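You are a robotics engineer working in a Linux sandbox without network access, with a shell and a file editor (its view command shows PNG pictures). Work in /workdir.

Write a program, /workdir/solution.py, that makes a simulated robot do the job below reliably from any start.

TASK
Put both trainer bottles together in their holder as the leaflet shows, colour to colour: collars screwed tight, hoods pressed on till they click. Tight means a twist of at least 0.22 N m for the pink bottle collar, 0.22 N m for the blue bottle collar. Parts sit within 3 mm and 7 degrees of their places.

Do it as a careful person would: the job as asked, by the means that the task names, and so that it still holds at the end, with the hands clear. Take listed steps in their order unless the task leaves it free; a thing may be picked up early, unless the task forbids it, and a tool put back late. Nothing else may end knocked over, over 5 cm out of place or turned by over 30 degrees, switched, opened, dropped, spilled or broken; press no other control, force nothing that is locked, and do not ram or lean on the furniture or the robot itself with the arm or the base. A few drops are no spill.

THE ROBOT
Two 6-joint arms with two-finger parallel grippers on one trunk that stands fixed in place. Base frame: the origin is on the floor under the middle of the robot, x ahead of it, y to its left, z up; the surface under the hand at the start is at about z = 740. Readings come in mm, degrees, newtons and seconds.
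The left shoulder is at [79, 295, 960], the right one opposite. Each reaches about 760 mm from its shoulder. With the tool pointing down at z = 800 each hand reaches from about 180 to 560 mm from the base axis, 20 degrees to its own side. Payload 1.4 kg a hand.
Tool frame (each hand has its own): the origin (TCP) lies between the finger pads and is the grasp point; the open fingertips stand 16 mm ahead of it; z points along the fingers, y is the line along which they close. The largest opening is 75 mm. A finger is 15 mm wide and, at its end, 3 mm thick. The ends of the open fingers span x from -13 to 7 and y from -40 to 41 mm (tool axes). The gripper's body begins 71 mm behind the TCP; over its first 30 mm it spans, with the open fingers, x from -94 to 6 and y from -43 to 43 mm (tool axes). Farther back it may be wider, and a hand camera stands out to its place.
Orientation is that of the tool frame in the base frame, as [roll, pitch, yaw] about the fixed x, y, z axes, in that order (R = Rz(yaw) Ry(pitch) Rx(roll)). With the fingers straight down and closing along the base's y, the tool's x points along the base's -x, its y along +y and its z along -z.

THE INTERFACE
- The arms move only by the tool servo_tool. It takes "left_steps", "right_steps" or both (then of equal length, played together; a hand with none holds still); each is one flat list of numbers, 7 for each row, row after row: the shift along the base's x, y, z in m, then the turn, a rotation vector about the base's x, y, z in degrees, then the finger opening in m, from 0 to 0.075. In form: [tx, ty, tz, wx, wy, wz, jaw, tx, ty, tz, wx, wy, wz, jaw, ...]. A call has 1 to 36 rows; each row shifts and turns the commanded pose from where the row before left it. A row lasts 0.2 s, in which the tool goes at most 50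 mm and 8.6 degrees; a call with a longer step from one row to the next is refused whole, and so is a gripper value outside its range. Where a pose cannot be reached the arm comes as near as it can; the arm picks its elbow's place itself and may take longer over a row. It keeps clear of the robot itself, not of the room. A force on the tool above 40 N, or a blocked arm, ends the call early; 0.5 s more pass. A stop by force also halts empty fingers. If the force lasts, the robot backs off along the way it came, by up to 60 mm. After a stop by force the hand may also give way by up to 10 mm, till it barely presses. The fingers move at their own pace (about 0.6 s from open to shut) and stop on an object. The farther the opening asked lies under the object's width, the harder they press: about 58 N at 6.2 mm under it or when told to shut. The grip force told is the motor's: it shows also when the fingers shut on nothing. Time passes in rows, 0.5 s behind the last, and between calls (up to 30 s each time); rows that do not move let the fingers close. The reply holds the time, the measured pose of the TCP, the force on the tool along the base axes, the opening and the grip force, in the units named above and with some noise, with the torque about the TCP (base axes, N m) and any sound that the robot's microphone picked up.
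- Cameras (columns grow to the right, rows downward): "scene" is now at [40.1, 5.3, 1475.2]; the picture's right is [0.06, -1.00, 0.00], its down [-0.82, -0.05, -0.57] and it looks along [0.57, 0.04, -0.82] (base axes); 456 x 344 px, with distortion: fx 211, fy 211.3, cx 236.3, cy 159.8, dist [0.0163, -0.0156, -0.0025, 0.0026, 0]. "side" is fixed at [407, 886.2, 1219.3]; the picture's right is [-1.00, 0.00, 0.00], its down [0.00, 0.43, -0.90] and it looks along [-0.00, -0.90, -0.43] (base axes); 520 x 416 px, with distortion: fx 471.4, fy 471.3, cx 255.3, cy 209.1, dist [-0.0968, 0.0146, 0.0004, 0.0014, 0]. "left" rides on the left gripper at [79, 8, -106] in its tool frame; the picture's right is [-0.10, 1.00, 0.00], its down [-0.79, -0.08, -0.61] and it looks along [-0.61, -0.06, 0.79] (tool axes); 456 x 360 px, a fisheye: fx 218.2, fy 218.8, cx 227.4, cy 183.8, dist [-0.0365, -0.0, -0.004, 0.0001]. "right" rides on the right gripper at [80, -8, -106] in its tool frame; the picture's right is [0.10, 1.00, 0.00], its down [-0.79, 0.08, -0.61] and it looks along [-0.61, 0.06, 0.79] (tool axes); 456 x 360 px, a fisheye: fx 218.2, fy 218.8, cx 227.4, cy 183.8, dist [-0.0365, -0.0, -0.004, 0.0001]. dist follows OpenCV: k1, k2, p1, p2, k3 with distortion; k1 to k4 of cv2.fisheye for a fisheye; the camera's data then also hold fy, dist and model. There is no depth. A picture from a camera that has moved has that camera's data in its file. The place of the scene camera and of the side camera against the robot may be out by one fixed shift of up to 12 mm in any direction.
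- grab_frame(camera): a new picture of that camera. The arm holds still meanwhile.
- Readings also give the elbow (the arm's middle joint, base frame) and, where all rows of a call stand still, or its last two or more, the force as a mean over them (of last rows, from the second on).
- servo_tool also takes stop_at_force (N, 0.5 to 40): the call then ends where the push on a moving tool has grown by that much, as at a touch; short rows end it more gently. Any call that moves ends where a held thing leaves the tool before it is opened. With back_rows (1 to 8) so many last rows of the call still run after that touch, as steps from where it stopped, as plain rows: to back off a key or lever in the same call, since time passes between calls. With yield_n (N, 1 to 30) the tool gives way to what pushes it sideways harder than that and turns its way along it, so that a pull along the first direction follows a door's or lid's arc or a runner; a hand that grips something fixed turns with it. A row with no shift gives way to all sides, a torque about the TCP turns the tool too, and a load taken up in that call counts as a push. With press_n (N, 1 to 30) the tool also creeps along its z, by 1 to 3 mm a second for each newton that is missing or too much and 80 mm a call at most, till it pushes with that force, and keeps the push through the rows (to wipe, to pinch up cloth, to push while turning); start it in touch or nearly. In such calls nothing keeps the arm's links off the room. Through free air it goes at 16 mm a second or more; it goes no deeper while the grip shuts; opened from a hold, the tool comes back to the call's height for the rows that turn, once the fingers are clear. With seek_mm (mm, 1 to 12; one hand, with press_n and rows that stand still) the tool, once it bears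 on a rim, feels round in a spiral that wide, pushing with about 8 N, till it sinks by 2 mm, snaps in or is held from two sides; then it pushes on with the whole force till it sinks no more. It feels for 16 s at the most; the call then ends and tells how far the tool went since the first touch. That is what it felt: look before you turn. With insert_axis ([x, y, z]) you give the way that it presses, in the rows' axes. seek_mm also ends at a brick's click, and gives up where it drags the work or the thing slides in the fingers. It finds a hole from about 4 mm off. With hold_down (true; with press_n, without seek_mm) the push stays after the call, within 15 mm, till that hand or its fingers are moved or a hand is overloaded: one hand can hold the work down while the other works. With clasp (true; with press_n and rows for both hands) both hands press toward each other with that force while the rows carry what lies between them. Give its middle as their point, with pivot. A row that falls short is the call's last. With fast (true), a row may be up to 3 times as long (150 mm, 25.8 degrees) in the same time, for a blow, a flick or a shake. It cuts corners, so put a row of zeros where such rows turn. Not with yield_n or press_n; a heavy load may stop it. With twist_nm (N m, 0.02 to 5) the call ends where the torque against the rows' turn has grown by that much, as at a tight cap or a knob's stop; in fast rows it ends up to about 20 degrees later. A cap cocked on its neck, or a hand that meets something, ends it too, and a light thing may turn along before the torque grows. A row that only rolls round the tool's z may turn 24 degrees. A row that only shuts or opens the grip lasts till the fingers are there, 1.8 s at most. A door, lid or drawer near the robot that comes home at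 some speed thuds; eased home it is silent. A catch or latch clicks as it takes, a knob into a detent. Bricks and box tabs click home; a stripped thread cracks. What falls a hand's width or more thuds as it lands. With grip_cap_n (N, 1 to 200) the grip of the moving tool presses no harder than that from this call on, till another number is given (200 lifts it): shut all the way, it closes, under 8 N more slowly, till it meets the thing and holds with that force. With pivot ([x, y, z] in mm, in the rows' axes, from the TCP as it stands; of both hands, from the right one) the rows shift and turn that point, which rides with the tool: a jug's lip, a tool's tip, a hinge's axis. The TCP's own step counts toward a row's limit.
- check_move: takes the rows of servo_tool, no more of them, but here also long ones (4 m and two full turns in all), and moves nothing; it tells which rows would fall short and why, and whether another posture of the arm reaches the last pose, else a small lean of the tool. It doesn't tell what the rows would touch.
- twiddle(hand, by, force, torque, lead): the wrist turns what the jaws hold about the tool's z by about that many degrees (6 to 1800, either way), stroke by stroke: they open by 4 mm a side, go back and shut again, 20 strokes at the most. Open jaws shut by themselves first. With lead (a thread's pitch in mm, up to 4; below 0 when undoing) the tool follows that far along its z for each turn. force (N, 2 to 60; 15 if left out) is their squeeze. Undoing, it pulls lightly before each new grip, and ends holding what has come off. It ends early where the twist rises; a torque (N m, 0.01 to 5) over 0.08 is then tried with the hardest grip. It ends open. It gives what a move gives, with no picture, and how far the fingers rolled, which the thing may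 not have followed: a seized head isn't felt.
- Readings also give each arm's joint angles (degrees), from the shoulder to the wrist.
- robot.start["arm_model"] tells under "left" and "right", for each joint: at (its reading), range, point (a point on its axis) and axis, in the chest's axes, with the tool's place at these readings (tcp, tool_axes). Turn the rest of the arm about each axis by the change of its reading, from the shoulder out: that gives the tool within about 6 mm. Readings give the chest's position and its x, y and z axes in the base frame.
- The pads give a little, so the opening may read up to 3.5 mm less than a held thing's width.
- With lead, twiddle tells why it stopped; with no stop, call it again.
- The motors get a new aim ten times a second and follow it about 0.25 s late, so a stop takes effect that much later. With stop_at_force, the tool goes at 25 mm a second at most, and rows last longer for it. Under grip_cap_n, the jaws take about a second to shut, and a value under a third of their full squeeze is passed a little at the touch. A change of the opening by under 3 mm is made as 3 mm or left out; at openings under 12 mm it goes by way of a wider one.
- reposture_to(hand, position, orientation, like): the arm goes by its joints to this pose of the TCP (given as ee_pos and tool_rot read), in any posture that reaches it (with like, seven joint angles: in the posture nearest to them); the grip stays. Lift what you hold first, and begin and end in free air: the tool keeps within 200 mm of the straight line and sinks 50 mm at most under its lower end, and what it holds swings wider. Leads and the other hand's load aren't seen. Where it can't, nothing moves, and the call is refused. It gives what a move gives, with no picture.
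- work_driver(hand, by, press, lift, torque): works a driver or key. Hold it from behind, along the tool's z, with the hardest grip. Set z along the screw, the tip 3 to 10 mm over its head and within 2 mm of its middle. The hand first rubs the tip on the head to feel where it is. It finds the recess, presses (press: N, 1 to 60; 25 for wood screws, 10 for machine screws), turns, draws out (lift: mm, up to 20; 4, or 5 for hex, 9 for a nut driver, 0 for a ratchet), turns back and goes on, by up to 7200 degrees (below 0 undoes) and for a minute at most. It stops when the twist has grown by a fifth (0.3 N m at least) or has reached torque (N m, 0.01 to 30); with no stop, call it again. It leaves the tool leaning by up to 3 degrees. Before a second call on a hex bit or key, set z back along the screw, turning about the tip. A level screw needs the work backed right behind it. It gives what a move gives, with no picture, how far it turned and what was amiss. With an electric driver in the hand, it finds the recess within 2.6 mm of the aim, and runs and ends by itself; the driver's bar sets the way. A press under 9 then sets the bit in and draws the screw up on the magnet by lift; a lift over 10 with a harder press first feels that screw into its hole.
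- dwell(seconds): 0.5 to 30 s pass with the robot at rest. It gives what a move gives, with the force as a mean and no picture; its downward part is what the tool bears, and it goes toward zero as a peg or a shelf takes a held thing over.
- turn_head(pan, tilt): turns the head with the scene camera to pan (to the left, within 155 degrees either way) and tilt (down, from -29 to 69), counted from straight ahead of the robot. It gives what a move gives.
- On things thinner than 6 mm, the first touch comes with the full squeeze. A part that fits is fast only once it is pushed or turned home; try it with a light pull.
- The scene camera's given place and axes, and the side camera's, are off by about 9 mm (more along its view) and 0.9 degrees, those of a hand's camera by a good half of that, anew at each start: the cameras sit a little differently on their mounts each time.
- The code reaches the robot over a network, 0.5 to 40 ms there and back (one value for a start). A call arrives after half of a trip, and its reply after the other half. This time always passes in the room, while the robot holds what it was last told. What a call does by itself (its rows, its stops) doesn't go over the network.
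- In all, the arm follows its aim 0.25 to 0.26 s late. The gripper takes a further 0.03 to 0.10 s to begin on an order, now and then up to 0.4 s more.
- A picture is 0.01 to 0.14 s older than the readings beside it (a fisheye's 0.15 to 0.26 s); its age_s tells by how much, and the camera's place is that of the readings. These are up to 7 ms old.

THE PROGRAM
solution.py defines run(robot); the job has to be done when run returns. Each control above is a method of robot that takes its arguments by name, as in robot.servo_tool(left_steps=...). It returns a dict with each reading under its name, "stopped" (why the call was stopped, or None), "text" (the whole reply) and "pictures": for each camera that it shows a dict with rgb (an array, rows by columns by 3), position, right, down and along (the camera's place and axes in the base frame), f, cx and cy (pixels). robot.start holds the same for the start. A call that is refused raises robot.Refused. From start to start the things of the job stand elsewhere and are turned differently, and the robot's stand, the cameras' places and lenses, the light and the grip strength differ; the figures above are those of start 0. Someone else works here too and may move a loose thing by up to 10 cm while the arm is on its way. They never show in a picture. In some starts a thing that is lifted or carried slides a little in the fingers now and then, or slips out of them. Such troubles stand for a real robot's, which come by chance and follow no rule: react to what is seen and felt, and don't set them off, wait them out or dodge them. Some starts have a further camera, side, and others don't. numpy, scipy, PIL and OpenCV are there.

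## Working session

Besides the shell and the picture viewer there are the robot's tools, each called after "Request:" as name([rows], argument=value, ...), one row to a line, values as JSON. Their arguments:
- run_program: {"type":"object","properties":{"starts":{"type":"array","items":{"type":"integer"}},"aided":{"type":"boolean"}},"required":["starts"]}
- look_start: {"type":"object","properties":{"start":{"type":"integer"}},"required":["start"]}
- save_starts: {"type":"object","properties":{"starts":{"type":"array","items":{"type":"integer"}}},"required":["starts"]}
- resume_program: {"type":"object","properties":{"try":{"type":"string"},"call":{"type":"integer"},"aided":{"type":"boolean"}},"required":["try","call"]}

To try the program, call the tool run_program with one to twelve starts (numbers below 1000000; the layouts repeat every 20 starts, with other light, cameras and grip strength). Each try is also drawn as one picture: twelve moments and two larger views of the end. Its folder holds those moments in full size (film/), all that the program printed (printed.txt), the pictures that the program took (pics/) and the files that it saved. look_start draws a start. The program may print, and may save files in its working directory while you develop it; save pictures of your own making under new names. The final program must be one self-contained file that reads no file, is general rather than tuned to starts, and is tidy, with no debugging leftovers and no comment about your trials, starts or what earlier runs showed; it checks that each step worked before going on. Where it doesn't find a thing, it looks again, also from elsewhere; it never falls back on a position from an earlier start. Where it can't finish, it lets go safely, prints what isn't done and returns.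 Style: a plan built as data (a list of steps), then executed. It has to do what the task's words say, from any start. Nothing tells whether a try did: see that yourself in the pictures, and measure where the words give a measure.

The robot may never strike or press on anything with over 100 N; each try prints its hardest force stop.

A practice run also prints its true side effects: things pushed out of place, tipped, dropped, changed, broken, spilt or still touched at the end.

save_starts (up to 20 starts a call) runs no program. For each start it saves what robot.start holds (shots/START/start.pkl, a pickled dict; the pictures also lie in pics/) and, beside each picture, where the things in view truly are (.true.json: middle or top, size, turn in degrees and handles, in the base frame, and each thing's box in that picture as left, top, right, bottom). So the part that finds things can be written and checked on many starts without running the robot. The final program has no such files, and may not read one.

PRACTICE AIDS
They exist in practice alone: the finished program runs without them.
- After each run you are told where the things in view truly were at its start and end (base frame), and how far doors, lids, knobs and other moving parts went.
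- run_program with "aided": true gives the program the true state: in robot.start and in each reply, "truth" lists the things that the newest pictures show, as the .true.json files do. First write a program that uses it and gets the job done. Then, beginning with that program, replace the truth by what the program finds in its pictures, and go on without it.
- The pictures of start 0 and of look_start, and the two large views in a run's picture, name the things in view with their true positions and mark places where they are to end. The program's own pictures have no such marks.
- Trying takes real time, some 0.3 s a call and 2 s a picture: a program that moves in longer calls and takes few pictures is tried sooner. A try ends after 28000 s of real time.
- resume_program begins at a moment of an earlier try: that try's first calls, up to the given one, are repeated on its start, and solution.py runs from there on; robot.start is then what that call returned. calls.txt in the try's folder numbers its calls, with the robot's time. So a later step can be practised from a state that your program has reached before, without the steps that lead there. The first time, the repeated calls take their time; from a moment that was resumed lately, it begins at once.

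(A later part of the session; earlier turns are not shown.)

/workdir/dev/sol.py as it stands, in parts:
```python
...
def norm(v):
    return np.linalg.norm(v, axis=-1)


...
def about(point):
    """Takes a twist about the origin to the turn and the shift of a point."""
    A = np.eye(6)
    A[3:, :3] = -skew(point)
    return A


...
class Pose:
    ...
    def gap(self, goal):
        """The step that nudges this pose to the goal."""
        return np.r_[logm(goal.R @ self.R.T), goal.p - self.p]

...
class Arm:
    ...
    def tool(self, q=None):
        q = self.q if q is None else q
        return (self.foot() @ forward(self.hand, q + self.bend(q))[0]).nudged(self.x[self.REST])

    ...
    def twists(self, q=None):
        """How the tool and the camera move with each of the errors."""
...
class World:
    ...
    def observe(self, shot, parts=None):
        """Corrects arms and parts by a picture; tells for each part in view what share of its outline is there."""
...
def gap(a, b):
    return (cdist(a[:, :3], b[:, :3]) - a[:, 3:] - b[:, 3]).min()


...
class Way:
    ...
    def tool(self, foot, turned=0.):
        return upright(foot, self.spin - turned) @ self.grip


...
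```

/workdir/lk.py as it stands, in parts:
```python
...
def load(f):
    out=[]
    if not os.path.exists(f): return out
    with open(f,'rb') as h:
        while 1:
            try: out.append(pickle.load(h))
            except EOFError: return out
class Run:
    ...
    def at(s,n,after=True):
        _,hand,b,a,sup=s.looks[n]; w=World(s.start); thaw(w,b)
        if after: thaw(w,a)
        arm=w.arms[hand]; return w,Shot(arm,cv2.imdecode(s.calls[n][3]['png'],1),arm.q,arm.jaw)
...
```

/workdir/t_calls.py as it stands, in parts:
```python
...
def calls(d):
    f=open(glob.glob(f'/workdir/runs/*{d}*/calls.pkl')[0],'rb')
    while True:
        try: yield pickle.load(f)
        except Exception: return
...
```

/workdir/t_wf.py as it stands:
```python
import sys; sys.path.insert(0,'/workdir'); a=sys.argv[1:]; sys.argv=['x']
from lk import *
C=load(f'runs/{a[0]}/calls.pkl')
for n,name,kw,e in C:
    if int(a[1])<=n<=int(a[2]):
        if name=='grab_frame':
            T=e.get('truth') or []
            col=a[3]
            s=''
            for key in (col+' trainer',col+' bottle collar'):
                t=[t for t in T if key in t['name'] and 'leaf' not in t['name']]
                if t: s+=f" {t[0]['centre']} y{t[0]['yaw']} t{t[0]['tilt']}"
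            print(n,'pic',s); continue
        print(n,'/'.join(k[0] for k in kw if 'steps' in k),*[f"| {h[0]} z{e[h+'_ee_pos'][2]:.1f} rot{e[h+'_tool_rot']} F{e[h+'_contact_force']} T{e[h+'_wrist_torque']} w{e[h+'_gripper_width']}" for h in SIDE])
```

```bash
cd /workdir && python3 t_wf.py 015_start75 425 466 blue | cut -c1-230
```

```text
425 r | l z934.5 rot[-176.7, 37.7, 134.3] F[0.8, 0.6, -1.5] T[-0.02, 0.02, -0.01] w74.4 | r z885.7 rot[179.5, 10.1, -132.0] F[-0.3, -0.5, 7.7] T[-0.04, 0.03, 0.0] w51.6
426 r | l z934.5 rot[-176.7, 37.7, 134.3] F[0.6, -0.3, -1.1] T[0.0, 0.01, -0.01] w74.4 | r z884.9 rot[179.5, 10.3, -132.2] F[0.7, 0.4, 15.3] T[-0.03, 0.02, 0.02] w51.6
427 r | l z934.5 rot[-176.7, 37.7, 134.3] F[-0.3, 0.0, -0.2] T[-0.03, 0.0, -0.03] w74.4 | r z884.1 rot[179.6, 10.2, -132.0] F[-1.1, 0.2, 15.8] T[-0.14, 0.09, 0.02] w51.6
428 r | l z934.5 rot[-176.7, 37.7, 134.3] F[-0.3, -0.8, 0.3] T[0.02, 0.01, 0.0] w74.4 | r z885.6 rot[179.2, 10.3, -132.5] F[-1.9, -1.1, 4.5] T[-0.02, -0.05, 0.01] w51.6
429 pic  [338.0, -7.0, 804.0] y-41.0 t1 [338.0, -7.0, 857.0] y-168.0 t0
430 r | l z934.5 rot[-176.7, 37.7, 134.3] F[-0.4, 0.1, -0.2] T[-0.02, -0.01, -0.01] w74.4 | r z885.9 rot[179.2, 10.4, -132.5] F[0.0, -0.1, 1.1] T[-0.05, 0.01, 0.02] w68.8
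431 r | l z934.5 rot[-176.7, 37.7, 134.3] F[0.8, -0.3, -1.4] T[0.02, 0.0, 0.0] w74.4 | r z942.9 rot[179.2, 9.4, -132.6] F[0.6, 0.1, -1.1] T[0.0, 0.0, -0.05] w68.8
432 pic  [338.0, -7.0, 804.0] y-41.0 t0 [338.0, -7.0, 857.0] y-168.0 t0
433 pic  [338.0, -7.0, 804.0] y-41.0 t0 [338.0, -7.0, 857.0] y-168.0 t0
434 r | l z934.5 rot[-176.7, 37.7, 134.3] F[0.7, -0.3, 0.4] T[0.04, 0.03, 0.03] w74.4 | r z930.3 rot[-180.0, 34.7, -155.7] F[-0.2, 0.1, 0.8] T[-0.04, 0.02, 0.03] w74.8
435 pic  [338.0, -7.0, 804.0] y-41.0 t0 [338.0, -7.0, 857.0] y-168.0 t0
436 pic  [338.0, -7.0, 804.0] y-41.0 t0 [338.0, -7.0, 857.0] y-168.0 t0
437 pic  [338.0, -7.0, 804.0] y-41.0 t0 [338.0, -7.0, 857.0] y-168.0 t0
438 pic  [338.0, -7.0, 804.0] y-41.0 t0 [338.0, -7.0, 857.0] y-168.0 t0
439 pic  [338.0, -7.0, 804.0] y-41.0 t0 [338.0, -7.0, 857.0] y-168.0 t0
440 pic  [338.0, -7.0, 804.0] y-41.0 t0 [338.0, -7.0, 857.0] y-168.0 t0
441 r | l z934.5 rot[-176.7, 37.7, 134.3] F[0.1, -0.4, 0.6] T[0.01, 0.03, 0.02] w74.4 | r z929.4 rot[-179.6, 34.8, -155.2] F[-0.1, -0.8, 0.1] T[-0.01, 0.02, 0.02] w74.8
442 l | l z915.9 rot[-176.6, 11.0, 155.2] F[0.1, -0.3, 0.6] T[-0.01, 0.03, -0.01] w68.4 | r z929.5 rot[-179.6, 34.8, -155.2] F[0.5, -1.3, -0.9] T[0.01, 0.03, 0.02] w74.8
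443 pic  [338.0, -7.0, 804.0] y-41.0 t0 [338.0, -7.0, 857.0] y-168.0 t0
444 l | l z891.0 rot[-177.2, 11.6, 155.9] F[2.1, -1.9, -0.2] T[-0.01, 0.06, -0.01] w68.4 | r z929.5 rot[-179.6, 34.8, -155.2] F[0.2, -0.9, 0.3] T[0.0, -0.01, 0.0] w74.8
445 pic  [338.0, -7.0, 804.0] y-41.0 t0 [338.0, -7.0, 857.0] y-168.0 t0
446 l | l z873.2 rot[-177.0, 11.9, 156.0] F[0.7, 0.9, 1.2] T[-0.02, 0.05, -0.03] w68.4 | r z929.5 rot[-179.6, 34.8, -155.2] F[1.1, -0.7, 0.0] T[0.01, -0.01, 0.02] w74.8
447 pic  [338.0, -7.0, 804.0] y-41.0 t0 [338.0, -7.0, 857.0] y-168.0 t0
448 l | l z869.0 rot[-177.2, 11.5, 155.9] F[3.1, -1.8, 0.3] T[0.04, 0.03, 0.0] w68.4 | r z929.5 rot[-179.6, 34.8, -155.2] F[0.8, -1.7, 0.4] T[0.0, 0.0, 0.02] w74.8
449 l | l z870.7 rot[-176.9, 12.0, 156.1] F[2.6, -3.4, 0.8] T[0.02, 0.01, 0.03] w68.4 | r z929.5 rot[-179.6, 34.8, -155.2] F[0.1, 0.0, 0.4] T[0.02, 0.02, 0.03] w74.8
450 l | l z871.6 rot[-176.9, 12.3, 156.1] F[-0.4, 0.5, 0.7] T[0.0, -0.01, -0.02] w52.0 | r z929.5 rot[-179.6, 34.8, -155.2] F[0.1, -0.3, 0.9] T[-0.03, 0.03, 0.03] w74.8
451 l | l z868.8 rot[177.6, 11.3, 41.6] F[-1.3, 2.0, 5.5] T[0.04, 0.08, 0.05] w52.0 | r z929.5 rot[-179.6, 34.8, -155.2] F[0.3, -1.0, 0.0] T[0.01, -0.01, -0.01] w74.8
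452 l | l z869.0 rot[177.6, 10.8, 41.4] F[-1.2, 1.9, 5.0] T[-0.03, 0.14, -0.01] w52.0 | r z929.5 rot[-179.6, 34.8, -155.2] F[0.3, -0.8, 0.2] T[-0.04, 0.03, 0.0] w74.8
453 l | l z867.2 rot[177.8, 10.4, 41.4] F[-1.2, 2.1, 0.8] T[0.0, -0.01, -0.01] w68.8 | r z929.5 rot[-179.6, 34.8, -155.2] F[-0.3, -1.2, -0.1] T[0.0, 0.01, 0.05] w74.8
454 pic  [338.0, -7.0, 804.0] y-141.0 t0 [338.0, -7.0, 857.0] y78.0 t0
455 pic  [338.0, -7.0, 804.0] y-141.0 t0 [338.0, -7.0, 857.0] y78.0 t0
456 l | l z869.4 rot[-179.1, 12.3, 104.7] F[2.6, -2.9, -0.1] T[0.02, 0.0, -0.03] w68.8 | r z929.5 rot[-179.6, 34.8, -155.2] F[-0.9, 0.1, 0.6] T[0.0, -0.01, 0.0] w74.8
457 pic  [338.0, -7.0, 804.0] y-141.0 t0 [338.0, -7.0, 857.0] y78.0 t0
458 l | l z870.2 rot[-179.6, 12.7, 105.3] F[2.8, -3.0, 0.1] T[0.0, 0.0, -0.03] w68.8 | r z929.5 rot[-179.6, 34.8, -155.2] F[-0.3, -0.8, -0.2] T[-0.01, 0.03, -0.01] w74.8
459 l | l z871.8 rot[-179.6, 12.9, 105.3] F[1.4, -0.6, -0.2] T[0.04, 0.01, -0.03] w52.4 | r z929.5 rot[-179.6, 34.8, -155.2] F[0.5, -1.8, -0.5] T[-0.01, 0.03, 0.01] w74.8
460 l | l z869.9 rot[179.8, 12.0, 91.7] F[0.3, 0.4, 4.5] T[-0.08, -0.04, 0.06] w52.4 | r z929.5 rot[-179.6, 34.8, -155.2] F[-0.8, -0.5, -0.5] T[-0.02, 0.05, 0.0] w74.8
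461 l | l z870.1 rot[179.9, 11.3, 91.5] F[-3.2, 3.0, 3.9] T[-0.08, -0.02, 0.05] w52.4 | r z929.5 rot[-179.6, 34.8, -155.2] F[0.2, -0.6, 0.4] T[0.04, 0.01, 0.04] w74.8
462 l | l z867.7 rot[-179.9, 11.1, 91.4] F[-1.0, 1.7, 0.6] T[0.0, 0.04, 0.0] w68.4 | r z929.5 rot[-179.6, 34.8, -155.2] F[1.1, -0.5, 0.8] T[-0.02, 0.02, 0.02] w74.8
463 pic  [338.0, -6.0, 804.0] y-156.0 t0 [338.0, -6.0, 857.0] y64.0 t0
464 pic  [338.0, -6.0, 804.0] y-156.0 t0 [338.0, -6.0, 857.0] y64.0 t0
465 l | l z906.0 rot[-179.8, 10.9, 91.1] F[0.8, -0.1, -1.7] T[-0.01, 0.03, 0.04] w68.4 | r z929.5 rot[-179.6, 34.8, -155.2] F[0.9, -1.5, 0.2] T[-0.04, 0.04, 0.04] w74.8
466 l | l z995.0 rot[-179.9, 18.6, -156.0] F[-0.5, -0.7, -0.7] T[-0.05, 0.03, 0.01] w68.4 | r z929.5 rot[-179.6, 34.8, -155.2] F[0.0, -0.3, -0.4] T[-0.03, 0.05, 0.02] w74.8
```

```bash
cd /workdir && sed -n 352,386p runs/015_start81/out.txt | cut -c1-220; sed -n 384,402p runs/015_start75/out.txt | cut -c1-200; python3 - <<'EOF'
import sys; sys.argv=['x']
from lk import *
C=load('runs/015_start74/calls.pkl')
for t in C[292][3]['truth']: print(t)
EOF
```

```text
  handles 107.7
     T  we [520.3 -14.5 754. ] y-42 t0 bo [521. -15. 804.] y-129 t0 ri [520. -14. 812.] y109 t0 te [521. -14. 881.] y72 t0 co [521. -15. 858.] y-160 t0
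  look 430 r pwe9 pbo9 bwe10 bbo6 bri9 bte4 bco8 
   fingers right 0 36 n432 z 868.1 lag [ 0.6 -1.9 -1. ] [-0.1 -0.3  0.3] F [2.1, 0.3, 0.9] T [0.0, -0.02, -0.02] w 50.5 g 31.1
   twisted 120 n433 z 866.7 lag [-2.2 -0.9 -5.2] [-0.2  1.4 -0.2] F [-3.2, -3.5, 2.9] T [0.02, 0.05, 0.03] w 50.5 g 31.1
   fingers right 68.5 None n435 z 868.0 lag [ 0.6 -0.7 -1.3] [0.  0.2 0. ] F [1.2, 1.0, 0.6] T [0.01, -0.03, 0.02] w 68.6 g 0.1
  handles 64.9
     T  we [520.3 -14.5 754. ] y-42 t0 bo [520. -15. 804.] y-172 t0 ri [521. -15. 812.] y66 t0 te [520. -14. 881.] y30 t0 co [520. -15. 858.] y80 t0
  look 439 r pwe8 pbo9 bwe9 bbo2 bri9 bte4 bco8 
   fingers right 0 36 n441 z 867.2 lag [ 0.7 -1.  -1.1] [ 0.  -0.5  0.3] F [1.2, -1.0, 0.4] T [-0.01, 0.01, -0.03] w 51.2 g 32.0
   twisted 120 n442 z 864.7 lag [-1.7 -1.5 -3.7] [-0.5  1.2  0.1] F [-3.0, -2.6, 2.5] T [0.0, 0.07, 0.02] w 51.2 g 32.0
   fingers right 68.5 None n444 z 864.3 lag [0.9 0.5 0.9] [0.3 0.2 0.2] F [3.2, 3.2, 0.1] T [-0.07, 0.03, 0.01] w 68.0 g 0.0
  handles 142.2
     T  we [520.3 -14.5 754. ] y-42 t0 bo [520. -15. 804.] y85 t0 ri [520. -15. 812.] y-37 t0 te [521. -15. 881.] y-73 t0 co [520. -15. 858.] y-40 t0
     T  we [520.3 -14.5 754. ] y-42 t0 bo [520. -15. 804.] y85 t0 ri [520. -15. 812.] y-37 t0 st [520. -15. 824.] y-49 t0 te [521. -15. 881.] y-73 t0 co [520. -15. 858.] y-40 t0
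#### state screw_down_blue_collar call 449 t=489.7
===== tighten blue collar call 449 t=489.7 cpu=48
  FAIL tighten blue collar the handles of the blue ring don't show
#### state fail_tighten_blue_collar_453 call 453 t=489.7
  RECOVER 453
      pink well [416.7  64.6 742. ] lean 1.3 yaw -0 true [423.7  72.5 754. ] [740.0, 768.0] -42.0 0
      pink bottle [415.7  63.8 748.9] lean 0.5 yaw -13 true [423.  72. 804.] [748.0, 860.0] -118.0 0
      pink ring [489.2 384.7 801.3] lean 0.7 yaw 88 true [492. 393. 777.] [746.0, 809.0] -92.0 0
      pink straw [409.8 430.7 743.2] lean 1.1 yaw -0 true [413. 439. 793.] [744.0, 842.0] -92.0 0
      pink teat [422.6 314.3 743.9] lean 1.1 yaw -1 true [427. 322. 764.] [744.0, 784.0] -92.0 0
      pink collar [360.6 266.8 744.6] lean 0.4 yaw -6 true [366. 274. 756.] [744.0, 769.0] -92.0 0
      pink hood [362.7 370.7 742.7] lean 0.9 yaw -7 true [367. 377. 766.] [744.0, 788.0] -92.0 0
      blue well [511.8 -23.1 741.2] lean 1.1 yaw -0 true [520.3 -14.5 754. ] [740.0, 768.0] -42.0 0
      blue bottle [511.3 -24.5 748.4] lean 0.5 yaw 24 true [520. -15. 804.] [748.0, 860.0] 85.0 0
      blue ring [512.7 -23.3 837.4] lean 0.2 yaw 142 true [520. -15. 812.] [781.0, 844.0] -37.0 0
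      blue straw [512.3 -24.2 774.1] lean 0.3 yaw 21 true [520. -15. 824.] [775.0, 872.0] -49.0 0
      blue teat [512.6 -24.2 861.4] lean 0.9 yaw 9 true [521. -15. 881.] [861.0, 901.0] -73.0 0
      blue collar [512.2 -23.8 845.4] lean 0.3 yaw -0 true [520. -15. 858.] [845.0, 870.0] -40.0 0
      blue hood [ 352.4 -247.4  742.6] lean 0.4 yaw -38 true [ 364. -241.  766.] [744.0, 788.0] -94.0 0
===== tighten blue collar call 473 t=515.0 cpu=52
  RECOVER 501
      pink well [459.    8.7 741.1] lean 1.1 yaw 13 true [466.8   4.7 754. ] [740.0, 768.0] -175.0 0
      pink bottle [459.1   9.6 747.9] lean 0.5 yaw -6 true [467.   4. 804.] [748.0, 860.0] -89.0 0
      pink ring [448.8 335.7 801.6] lean 0.3 yaw 91 true [456. 331. 777.] [746.0, 809.0] -88.0 0
      pink straw [366.9 377.5 743.1] lean 0.6 yaw -7 true [375. 372. 793.] [744.0, 842.0] -88.0 0
      pink teat [387.6 260.9 744.4] lean 1.5 yaw 2 true [395. 256. 764.] [744.0, 784.0] -88.0 0
      pink collar [328.6 210.4 745.5] lean 0.4 yaw -1 true [337. 205. 756.] [744.0, 769.0] -88.0 0
      pink hood [324.1 312.8 742.7] lean 0.5 yaw 12 true [332. 308. 766.] [744.0, 788.0] -88.0 0
      blue well [328.9  -1.6 741.6] lean 0.5 yaw 13 true [337.2  -6.7 754. ] [740.0, 768.0] -175.0 0
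      blue bottle [328.9  -1.  748.3] lean 0.1 yaw 28 true [338.  -6. 804.] [748.0, 860.0] -156.0 0
      blue ring [329.3  -1.  837.8] lean 0.1 yaw 69 true [338.  -6. 812.] [781.0, 844.0] -111.0 0
      blue straw [328.3   0.5 774.4] lean 0.3 yaw 67 true [337.  -6. 824.] [775.0, 872.0] -133.0 0
      blue teat [329.1  -1.  861.3] lean 0.8 yaw 35 true [337.  -6. 881.] [861.0, 901.0] -156.0 0
      blue collar [329.2  -0.6 845.7] lean 0.2 yaw 0 true [338.  -6. 857.] [845.0, 870.0] 64.0 0
      blue hood [329.4  -0.7 863.9] lean 1.7 yaw 58 true [338.  -6. 886.] [864.0, 908.0] -158.0 0
===== tighten blue collar call 522 t=630.1 cpu=61
  FAIL tighten blue collar the handles of the blue ring don't show
#### state fail_tighten_blue_collar_526 call 526 t=630.1
{'name': 'twin bottle holder', 'centre': [369.0, 11.0, 754.0], 'size': [250.0, 90.0, 28.0], 'yaw': 17.0, 'tilt': 0, 'foot_top_z': [740.0, 768.0]}
{'name': 'pink trainer bottle', 'centre': [308.0, -8.0, 804.0], 'size': [54.0, 54.0, 112.0], 'yaw': -85.0, 'tilt': 1, 'foot_top_z': [747.0, 861.0]}
{'name': 'pink handle ring', 'centre': [309.0, -8.0, 812.0], 'size': [117.0, 51.0, 63.0], 'yaw': -72.0, 'tilt': 1, 'foot_top_z': [780.0, 845.0]}
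{'name': 'vent straw', 'centre': [308.0, -8.0, 823.0], 'size': [41.0, 41.0, 98.0], 'yaw': -51.0, 'tilt': 1, 'foot_top_z': [774.0, 873.0]}
{'name': 'wide teat', 'centre': [310.0, -8.0, 881.0], 'size': [39.0, 39.0, 40.0], 'yaw': -32.0, 'tilt': 1, 'foot_top_z': [860.0, 901.0]}
{'name': 'blue trainer bottle', 'centre': [430.0, 30.0, 804.0], 'size': [54.0, 54.0, 112.0], 'yaw': -55.0, 'tilt': 0, 'foot_top_z': [748.0, 860.0]}
{'name': 'blue handle ring', 'centre': [408.0, -344.0, 777.0], 'size': [117.0, 51.0, 63.0], 'yaw': -88.0, 'tilt': 0, 'foot_top_z': [746.0, 809.0]}
{'name': 'vent straw', 'centre': [329.0, -390.0, 793.0], 'size': [41.0, 41.0, 98.0], 'yaw': -88.0, 'tilt': 0, 'foot_top_z': [744.0, 842.0]}
{'name': 'wide teat', 'centre': [342.0, -274.0, 764.0], 'size': [39.0, 39.0, 40.0], 'yaw': -88.0, 'tilt': 0, 'foot_top_z': [744.0, 784.0]}
{'name': 'pink bottle collar', 'centre': [310.0, -8.0, 857.0], 'size': [52.0, 51.0, 25.0], 'yaw': -80.0, 'tilt': 1, 'foot_top_z': [844.0, 870.0]}
{'name': 'pink teat hood', 'centre': [270.0, 265.0, 766.0], 'size': [54.0, 52.0, 44.0], 'yaw': -90.0, 'tilt': 0, 'foot_top_z': [744.0, 788.0]}
{'name': 'blue bottle collar', 'centre': [281.0, -226.0, 756.0], 'size': [52.0, 51.0, 25.0], 'yaw': -88.0, 'tilt': 0, 'foot_top_z': [744.0, 769.0]}
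{'name': 'blue teat hood', 'centre': [282.0, -329.0, 766.0], 'size': [54.0, 52.0, 44.0], 'yaw': -88.0, 'tilt': 0, 'foot_top_z': [744.0, 788.0]}
{'name': 'white bottle tray', 'centre': [340.0, 240.0, 773.0], 'size': [240.0, 220.0, 66.0], 'yaw': -90.0, 'tilt': 0, 'foot_top_z': [740.0, 806.0]}
{'name': 'cream bottle tray', 'centre': [351.0, -301.0, 773.0], 'size': [240.0, 220.0, 66.0], 'yaw': -88.0, 'tilt': 0, 'foot_top_z': [740.0, 806.0]}
{'name': 'trainer bottle leaflet', 'centre': [627.0, -79.0, 873.0], 'size': [420.0, 193.0, 265.0], 'yaw': -89.0, 'tilt': 0, 'foot_top_z': [740.0, 1005.0]}
```

```bash
cd /workdir && cat t_hd.py; sed -n 150,182p runs/015_start81/out.txt | cut -c1-250
```

```text
from lk import *
import sol
from sol import *
def states(r):
    """pairs of shots taken by handles(): (n, world, shots, truth)"""
    reading=dict(r.start); last=None
    for n in sorted(r.calls):
        _,name,kw,e=r.calls[n]
        if name=='servo_tool': reading.update(e)
        elif n in r.looks: last=n
        elif last and n+1 in r.calls and r.calls[n+1][1]=='grab_frame' and n+1 not in r.looks and kw['camera']=='left':
            w,_=r.at(last)
            for h,a in w.arms.items():
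                a.q=inverse(h,read_pose(reading,h)); a.jaw=reading[h+'_gripper_width']
            yield n,w,[Shot(w.arms[h],cv2.imdecode(r.calls[n+i][3]['png'],1),w.arms[h].q,w.arms[h].jaw) for i,h in enumerate(SIDE)],r.calls[n+1][3].get('truth')
if __name__=='__main__':
    r=Run('/workdir/runs/'+sys.argv[1]); ims=[]
    for n,w,shots,T in states(r):
        cs=[c for c in COLOURS if w.parts[c,'collar'].fitted]
        if not cs or min(norm(a.tool().p-w.parts[cs[-1],'collar'].pose.p) for a in w.arms.values())>60: continue
        c=cs[-1]; ring=w.parts[c,'ring']; t=[t for t in T if c+' handle' in t['name']]
        if not t: continue
        w.put(ring,upright(w.seat(ring).p),spread(1,4,.8,.7)); views=[w.view(s) for s in shots]
        fits=sorted(((*w.fit(views,ring,upright(ring.pose.p,k),spread(1,9,1.5,1.5)),k) for k in range(0,180,12)),key=lambda f:-f[0])
        print(n,c,'true',t[0]['yaw']%180,[(round(float(f[0]),2),round(np.degrees(f[1].yaw))%180) for f in fits[:7]])
        if str(n) in sys.argv[2:]:
            ring.place=upright(ring.pose.p,t[0]['yaw']); ims+=[overlay(w,s,2) for s in shots]
    if ims: grid(ims,2)
   sunk to 855.6 n164 z 873.2 lag [ 0.2 -0.7  0.1] [-0.1  0.   0. ] F [-2.6, -1.6, -1.3] T [-0.01, -0.05, 0.0] w 50.8 g 10.7
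  look 165 l pwe10 pbo6 bwe7 bbo1 bri6 bte7 bco9  | held ring 0.62 in [ 2.4  0.2 12.4] lean 2.7 off [ 0.1 -0.3 21.8] true [1. 1.] z[799.0, 874.0] t6
  look 166 r pwe10 pbo9 pri9 bwe9 bbo8 bri9  | held ring 0.93 in [ 2.3  0.2 12. ] lean 3.9 off [-0.3  0.9 22.2] true [1. 1.] z[799.0, 874.0] t6
  look 168 r pwe2 pbo1 pri2 bwe2 bbo1 bri9  | held ring 0.92 in [ 2.3  0.1 11.7] lean 1.3 off [ 2.2  0.6 27.8] true [-5. -2.] z[803.0, 869.0] t1
  look 169 l pwe10 pbo9 bwe7 bbo1 bri0 bte10 bco10  | held ring 0.05 in [ 2.3  0.1 11.7] lean 1.3 off [ 2.2  0.6 27.8] true [-4. -1.] z[806.0, 872.0] t2
  look 171 r pwe2 pbo1 pri3 bwe3 bbo1 bri9  | held ring 0.92 in [ 2.3  0.1 11.5] lean 0.2 off [-1.8 -1.5 23.9] true [-6. -2.] z[805.0, 869.0] t1
  look 172 l pwe9 pbo4 bwe7 bbo1 bri2 bte7 bco9  | held ring 0.17 in [ 2.3  0.1 11.5] lean 0.2 off [-1.7 -1.5 23.9] true [-6. -2.] z[805.0, 869.0] t1
  look 174 r pwe1 pbo1 pri2 pte1 bwe1 bbo1 bri9  | held ring 0.91 in [ 2.3  0.1 11.3] lean 0.5 off [ 1.   0.6 27.7] true [-9. -4.] z[804.0, 868.0] t1
  look 175 l pwe10 pbo9 bwe8 bbo2 bri1 bte10 bco10  | held ring 0.07 in [ 2.3  0.1 11.3] lean 0.5 off [ 1.1  0.6 27.7] true [-8. -4.] z[805.0, 870.0] t1
  FAIL fit blue ring out of the right arm's reach
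#### state fail_fit_blue_ring_175 call 175 t=162.0
  RECOVER 175
      pink well [418.6  63.9 741.3] lean 0.9 yaw -3 true [423.7  72.5 754. ] [740.0, 768.0] -42.0 0
      pink bottle [418.   63.1 748.3] lean 0.6 yaw -13 true [423.  72. 804.] [748.0, 860.0] -118.0 0
      pink ring [490.9 384.9 801.2] lean 0.5 yaw 88 true [492. 393. 777.] [746.0, 809.0] -92.0 0
      pink straw [411.  430.5 743.5] lean 1.3 yaw -0 true [413. 439. 793.] [744.0, 842.0] -92.0 0
      pink teat [424.1 314.4 743.9] lean 2.0 yaw 1 true [427. 322. 764.] [744.0, 784.0] -92.0 0
      pink collar [362.2 266.9 745.2] lean 0.5 yaw -6 true [366. 274. 756.] [744.0, 769.0] -92.0 0
      pink hood [364.7 370.7 743.3] lean 1.6 yaw -6 true [367. 377. 766.] [744.0, 788.0] -92.0 0
      blue well [513.9 -24.2 740.6] lean 0.7 yaw -7 true [520.3 -14.5 754. ] [740.0, 768.0] -42.0 0
      blue bottle [513.1 -25.3 748.7] lean 0.9 yaw 23 true [520. -15. 804.] [748.0, 860.0] 78.0 0
      blue ring [ 482.9 -257.6 1054.8] lean 16.4 yaw 172 true [ 495. -244. 1031.] [985.0, 1078.0] -8.0 17
      blue straw [ 394.3 -318.   743.4] lean 0.7 yaw -14 true [ 405. -308.  793.] [744.0, 842.0] -94.0 0
      blue teat [ 419.3 -205.   743.8] lean 3.1 yaw -3 true [ 430. -194.  764.] [744.0, 784.0] -94.0 0
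      blue collar [ 365.9 -146.5  744.9] lean 0.4 yaw 12 true [ 374. -139.  756.] [744.0, 769.0] -94.0 0
      blue hood [ 354.7 -249.3  743.4] lean 1.0 yaw -14 true [ 365. -242.  766.] [744.0, 788.0] -94.0 0
===== fit blue ring call 196 t=182.7 cpu=23
   sunk to 813.5 n206 z 814.3 lag [ 0.7  0.4 -0.5] [-0.1  0.4  0.2] F [-0.4, 0.3, 0.4] T [0.01, 0.02, 0.01] w 50.8 g 10.6
   fingers right 69 None n207 z 813.2 lag [0.4 0.3 0.6] [-0.1  0.1  0.2] F [-0.5, -0.9, 0.4] T [-0.01, -0.05, -0.03] w 69.0 g 0.0
  FAIL fit blue ring no way to the seat of the blue ring with this grip
#### state fail_fit_blue_ring_207 call 207 t=204.6
  RECOVER 207
      pink well [418.1  63.7 741.7] lean 1.7 yaw -3 true [423.7  72.5 754. ] [740.0, 768.0] -42.0 0
```

```bash
cd /workdir && sed -n 129,150p runs/015_start81/out.txt | cut -c1-250; python3 - <<'EOF'
import sys; sys.argv=['x']
from lk import *
C=load('runs/015_start81/calls.pkl')
for n,name,kw,e in C[150:176]:
    if name=='servo_tool' and 'right_steps' in kw: print(n,e['right_ee_pos'],e['right_tool_rot'],e['right_joint angles'],e['right_contact_force'],e['stopped'], np.array(kw['right_steps']).reshape(-1,7)[:,:6].sum(0)*[1000,1000,1000,1,1,1])
EOF
python3 lk.py 015_start81:166 015_start81:168 015_start81:165 015_start81:169
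```

```text
===== fit blue ring call 136 t=130.0 cpu=16
  look 138 r bri10 bst10 bte2 bho9 
  look 140 r bri10 bst9 bte10 bho6 
  look 142 r bri10 bst10 bte9 bho8 
   fingers right 0 15 n143 z 814.1 lag [-0.1 -1.4 -0.9] [-0.3 -0.  -0.2] F [0.0, 0.6, -0.3] T [0.02, -0.01, 0.01] w 51.2 g 10.9
  look 145 r bri10 bst9 bte10 bho8  | held ring 0.97 in [ 2.8  0.1 11.5] lean 0.3 off [ -37.8 -256.8   39.8] true [ -34. -257.] z[820.0, 884.0] t0
  look 147 l pwe9 pbo5 bwe7 bbo2 bte7 bco6  | held ring -1.00 in [ 2.8  0.1 11.5] lean 0.3 off [ -37.7 -255.9   40.1] true [ -34. -257.] z[821.0, 884.0] t0
  look 149 r pwe10 pbo9 pri7 bwe8 bbo7 bri9  | held ring 0.93 in [ 2.8  0.1 11.5] lean 0.3 off [ 0.5 -1.4 44.9] true [ 0. -1.] z[826.0, 890.0] t1
  look 150 r pwe10 pbo9 pri7 bwe8 bbo8 bri9  | held ring 0.93 in [ 2.8  0.1 11.5] lean 0.4 off [ 0.4 -1.5 44.8] true [ 0. -1.] z[826.0, 890.0] t1
  look 152 r pwe10 pbo9 pri7 bwe8 bbo8 bri9  | held ring 0.91 in [ 2.8  0.1 11.6] lean 0.4 off [-0.6 -0.6 33.4] true [-1. -1.] z[815.0, 879.0] t0
  look 153 l pwe10 pbo9 bwe7 bbo2 bri7 bte10 bco9  | held ring 0.75 in [ 2.9  0.1 11.5] lean 0.4 off [-0.7 -0.6 33.4] true [-1. -1.] z[815.0, 879.0] t0
  look 155 r pwe10 pbo9 pri9 bwe9 bbo8 bri9  | held ring 0.89 in [ 2.8  0.1 11.5] lean 0.2 off [-1.8  0.3 23.1] true [-1.  0.] z[803.0, 869.0] t1
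  look 156 l pwe10 pbo7 bwe7 bbo1 bri6 bte8 bco9  | held ring 0.63 in [ 2.8  0.1 11.5] lean 0.2 off [-1.6  0.4 23. ] true [-1.  0.] z[803.0, 869.0] t1
  look 158 r pwe9 pbo9 pri8 bwe9 bbo8 bri9  | held ring 0.94 in [ 2.8  0.1 11.5] lean 0.7 off [ 1.6  1.8 28.4] true [2. 2.] z[809.0, 876.0] t2
  look 159 l pwe10 pbo8 bwe7 bbo2 bri7 bte8 bco9  | held ring 0.71 in [ 2.8  0.1 11.5] lean 0.7 off [ 1.7  1.8 28.4] true [2. 2.] z[809.0, 876.0] t2
  look 161 r pwe9 pbo9 pri9 bwe9 bbo8 bri9  | held ring 0.93 in [ 2.8  0.1 11.5] lean 0.2 off [-0.7  0.6 26. ] true [-1.  1.] z[807.0, 873.0] t1
  look 162 l pwe10 pbo9 bwe7 bbo2 bri7 bte10 bco9  | held ring 0.73 in [ 2.8  0.1 11.5] lean 0.2 off [-0.7  0.6 25.9] true [-1.  1.] z[807.0, 873.0] t1
   STOP 163 stopped in row 3 (right hand): the force on the tool changed by as much as was asked; the commanded pose now lies on the row's line, as far along as the tool got
   TEXT 163 ["stopped in row 3 (right hand): the force on the tool changed by as much as was asked; the commanded pose now lies on the row's line, as far along as the tool got"]
   STOP 164 stopped in row 2 (right hand): the force on the tool changed by as much as was asked; the commanded pose now lies on the row's line, as far along as the tool got
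   TEXT 164 ["stopped in row 2 (right hand): the force on the tool changed by as much as was asked; the commanded pose now lies on the row's line, as far along as the tool got"]
   sunk to 855.6 n164 z 873.2 lag [ 0.2 -0.7  0.1] [-0.1  0.   0. ] F [-2.6, -1.6, -1.3] T [-0.01, -0.05, 0.0] w 50.8 g 10.7
151 [516.7, -10.5, 886.7] [176.1, 21.9, -173.1] [32.2, 55.7, 0.0, 44.1, 58.7, 95.6, 23.5] [-4.7, -2.3, -0.6] None [ -0.4   1.6 -10.5  -0.2   0.2   0.2]
154 [515.8, -9.4, 876.8] [176.2, 22.0, -173.0] [32.4, 55.3, 0.0, 47.1, 55.9, 95.7, 23.6] [5.2, 3.2, 1.2] None [ 0.5  0.6 -7.1  0.1 -0.3 -0.1]
157 [518.9, -8.5, 882.5] [175.8, 22.6, -173.2] [32.3, 55.5, 0.0, 45.7, 56.5, 95.7, 23.6] [0.8, 0.4, 1.5] None [ 1.3 -0.5  2.9  0.2  0.1 -0.2]
160 [517.0, -10.2, 879.9] [176.1, 21.6, -173.1] [32.2, 56.1, 0.0, 44.9, 57.7, 95.5, 23.6] [0.8, 0.6, 0.7] None [-1.6 -1.6 -2.3 -0.2  0.7 -0.2]
163 [517.9, -10.5, 878.9] [176.0, 21.7, -173.4] [32.1, 56.3, 0.0, 44.8, 57.6, 95.5, 23.8] [-5.7, -3.0, -0.6] stopped in row 3 (right hand): the force on the tool changed by as much as was asked; the commanded pose now lies on the row's line, as far along as the tool got [ 0.6 -0.5 -8.7  0.1 -0.1 -0.2]
164 [517.3, -10.9, 876.6] [176.0, 21.7, -173.5] [32.1, 55.8, 0.0, 46.2, 56.6, 95.5, 23.8] [-2.6, -1.6, -1.3] stopped in row 2 (right hand): the force on the tool changed by as much as was asked; the commanded pose now lies on the row's line, as far along as the tool got [-0.2 -0.2 -9.   0.  -0.1  0.1]
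167 [520.1, -11.2, 881.8] [175.4, 18.7, -173.3] [31.3, 62.5, 0.0, 31.8, 66.7, 93.5, 23.4] [-5.6, -3.3, -1.5] None [ 0.9 -1.1  3.5 -0.1  3.8  0.5]
170 [516.7, -13.0, 877.5] [176.0, 17.1, -172.9] [31.3, 64.6, 0.0, 28.5, 69.6, 93.3, 23.1] [-3.1, -1.1, -0.9] None [-1.8 -0.4 -1.8 -0.4  1.1  0.4]
173 [519.4, -11.5, 881.4] [175.7, 17.4, -172.7] [31.3, 66.9, 0.0, 23.2, 72.2, 93.0, 22.8] [-4.8, -3.5, -0.2] None [ 1.6  1.4  2.   0.2 -0.2  0.4]
176 [512.6, -13.6, 887.7] [176.9, 20.5, -172.4] [32.2, 56.3, 0.0, 42.5, 61.2, 95.6, 23.1] [7.0, 3.9, 0.4] None [-1.3  0.9 13.6  0.3 -5.1 -0.7]
```

View /workdir/v/a.png

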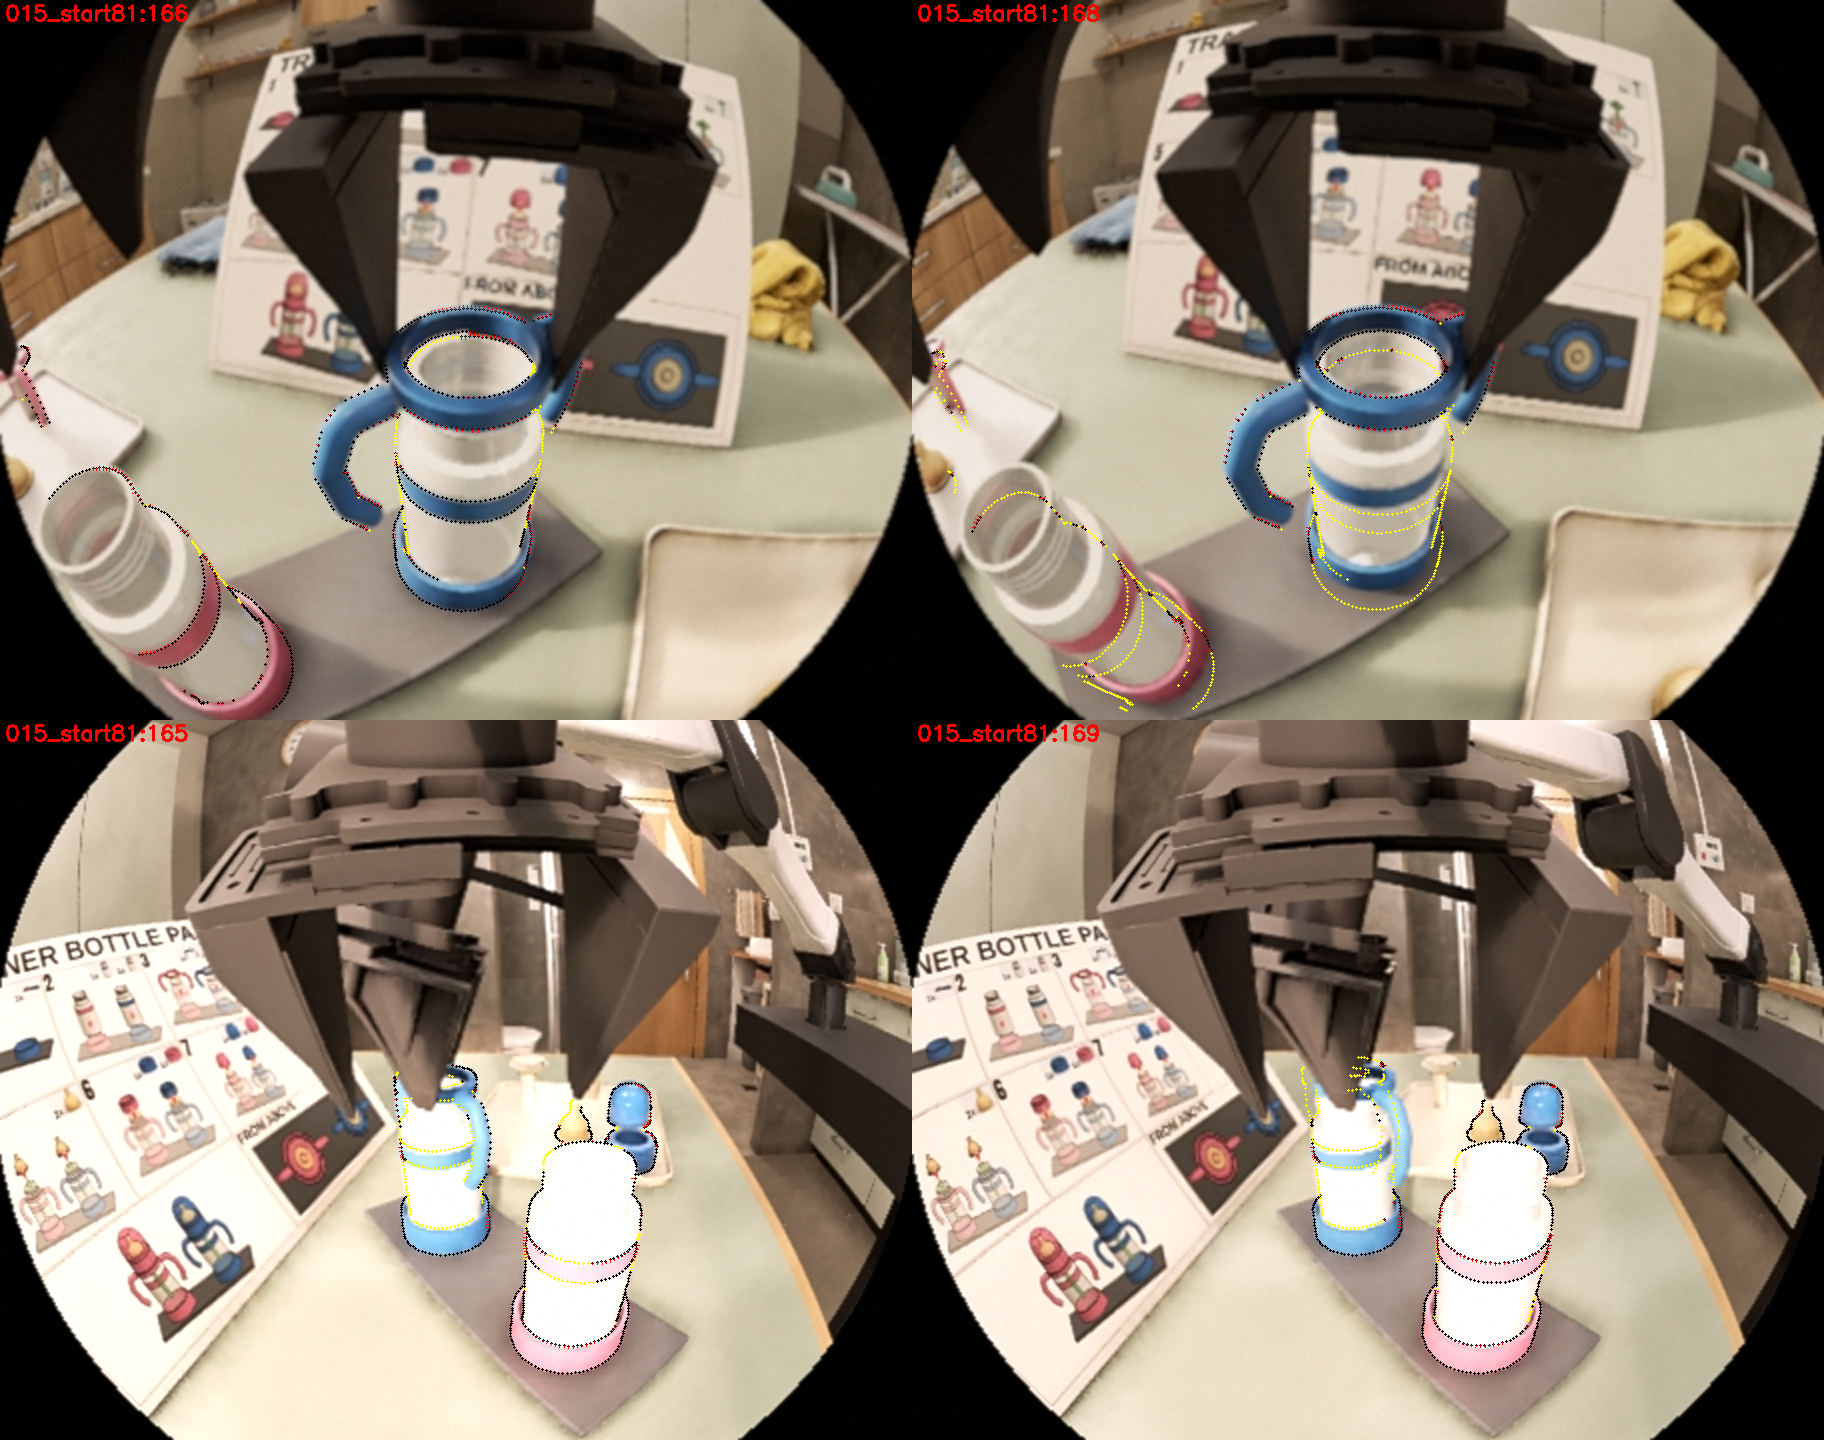

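```bash
cd /workdir && cat > t_jump.py <<'EOF'
import sys; a=sys.argv[1:]; sys.argv=['x']
from lk import *
r=Run('/workdir/runs/'+a[0])
w0,_=r.at(int(a[1]))
for n in map(int,a[1:]):
    w,s=r.at(n,False); arm=s.arm
    for k,p in w.parts.items():
        if not p.arm: p.place=w0.parts[k].place
    arm.x=w0.arms[arm.hand].x.copy(); t0=arm.tool(); x0=arm.x.copy()
    best=None
    for g in itertools.product((-1,0,1),repeat=1):
        arm.x=x0.copy(); arm.x[3]+=np.radians(2*g[0]); 
        for it in range(3):
            w.cov=np.eye(len(w.cov))*1e-8; o=w.slot[arm].start; w.cov[o+21:o+27,o+21:o+27]=np.diag(np.r_[np.radians([2,2,2]),6,6,6]**2); w.last_seen[arm]=arm.q
            sup=w.observe(s)
        sc=np.mean([v for p,v in sup.items() if not p.arm])
        if best is None or sc>best[0]: best=sc,t0.gap(arm.tool())
    d=best[1]; J=(about(t0.p)@arm.twists()[0])[:,:6]
    W=np.repeat([200,1],3)
    print(n,np.degrees(arm.q),round(best[0],2),'turn',np.degrees(d[:3]),'shift',d[3:],'joints',np.degrees(np.linalg.solve(J,d)),'single',[(round(float(np.degrees(c:=(J[:,j]*W)@(d*W)/((J[:,j]*W)**2).sum())),1),round(float(norm((d-J[:,j]*c)*W)),1)) for j in (1,2,3)])
print(np.degrees(x0[:10]),x0[10:13])
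EOF
python3 t_jump.py 015_start81 166 168 171 174 149 158
```

```text
166 [32.1 55.8 46.2 56.6  5.5 23.8] 0.88 turn [-0.   0.6  0.3] shift [ 1.2  0.3 -0.1] joints [-0.1  1.3 -2.5  1.7 -0.4 -0.3] single [(0.1, 2.6), (0.0, 2.6), (0.1, 2.6)]
168 [31.3 62.6 31.7 66.7  3.5 23.3] 0.85 turn [-0.6  1.2  0.1] shift [-4.3 -2.4 -6.2] joints [-0.  -0.   1.3  0.1 -0.1 -0.1] single [(0.8, 4.4), (1.3, 0.7), (1.3, 5.7)]
171 [31.3 64.7 28.4 69.7  3.3 23.1] 0.88 turn [-0.2  0.2  0.1] shift [-3.2 -1.3 -0.9] joints [ 0.1 -1.8  3.8 -1.7  0.1 -0.1] single [(0.2, 3.3), (0.4, 2.4), (0.6, 1.7)]
174 [31.3 66.9 23.2 72.2  3.  22.8] 0.87 turn [-0.7  0.9 -0. ] shift [-7.4 -4.6 -6.1] joints [ 0.  -6.6 14.5 -6.7  0.1  0. ] single [(0.9, 7.7), (1.6, 4.2), (1.8, 6.1)]
149 [32.1 55.  43.1 59.6  5.8 23.6] 0.84 turn [ 0.1 -0.5 -0.2] shift [ 0.2 -2.2  0.2] joints [-0.1 -1.4  2.6 -1.7  0.2  0. ] single [(-0.1, 2.9), (-0.1, 3.0), (-0.1, 3.0)]
158 [32.3 55.5 45.7 56.5  5.7 23.6] 0.87 turn [-0.1  0.5  0. ] shift [ 1.8 -1.2  0.3] joints [-0.3  1.1 -2.1  1.5 -0.3 -0.2] single [(0.0, 2.7), (0.0, 2.7), (0.0, 2.7)]
[-0.   0.3  0.1  2.4  2.5  0.4  0.   0.   0.5  1.5] [ 2.4 -0.8  2.9]
```

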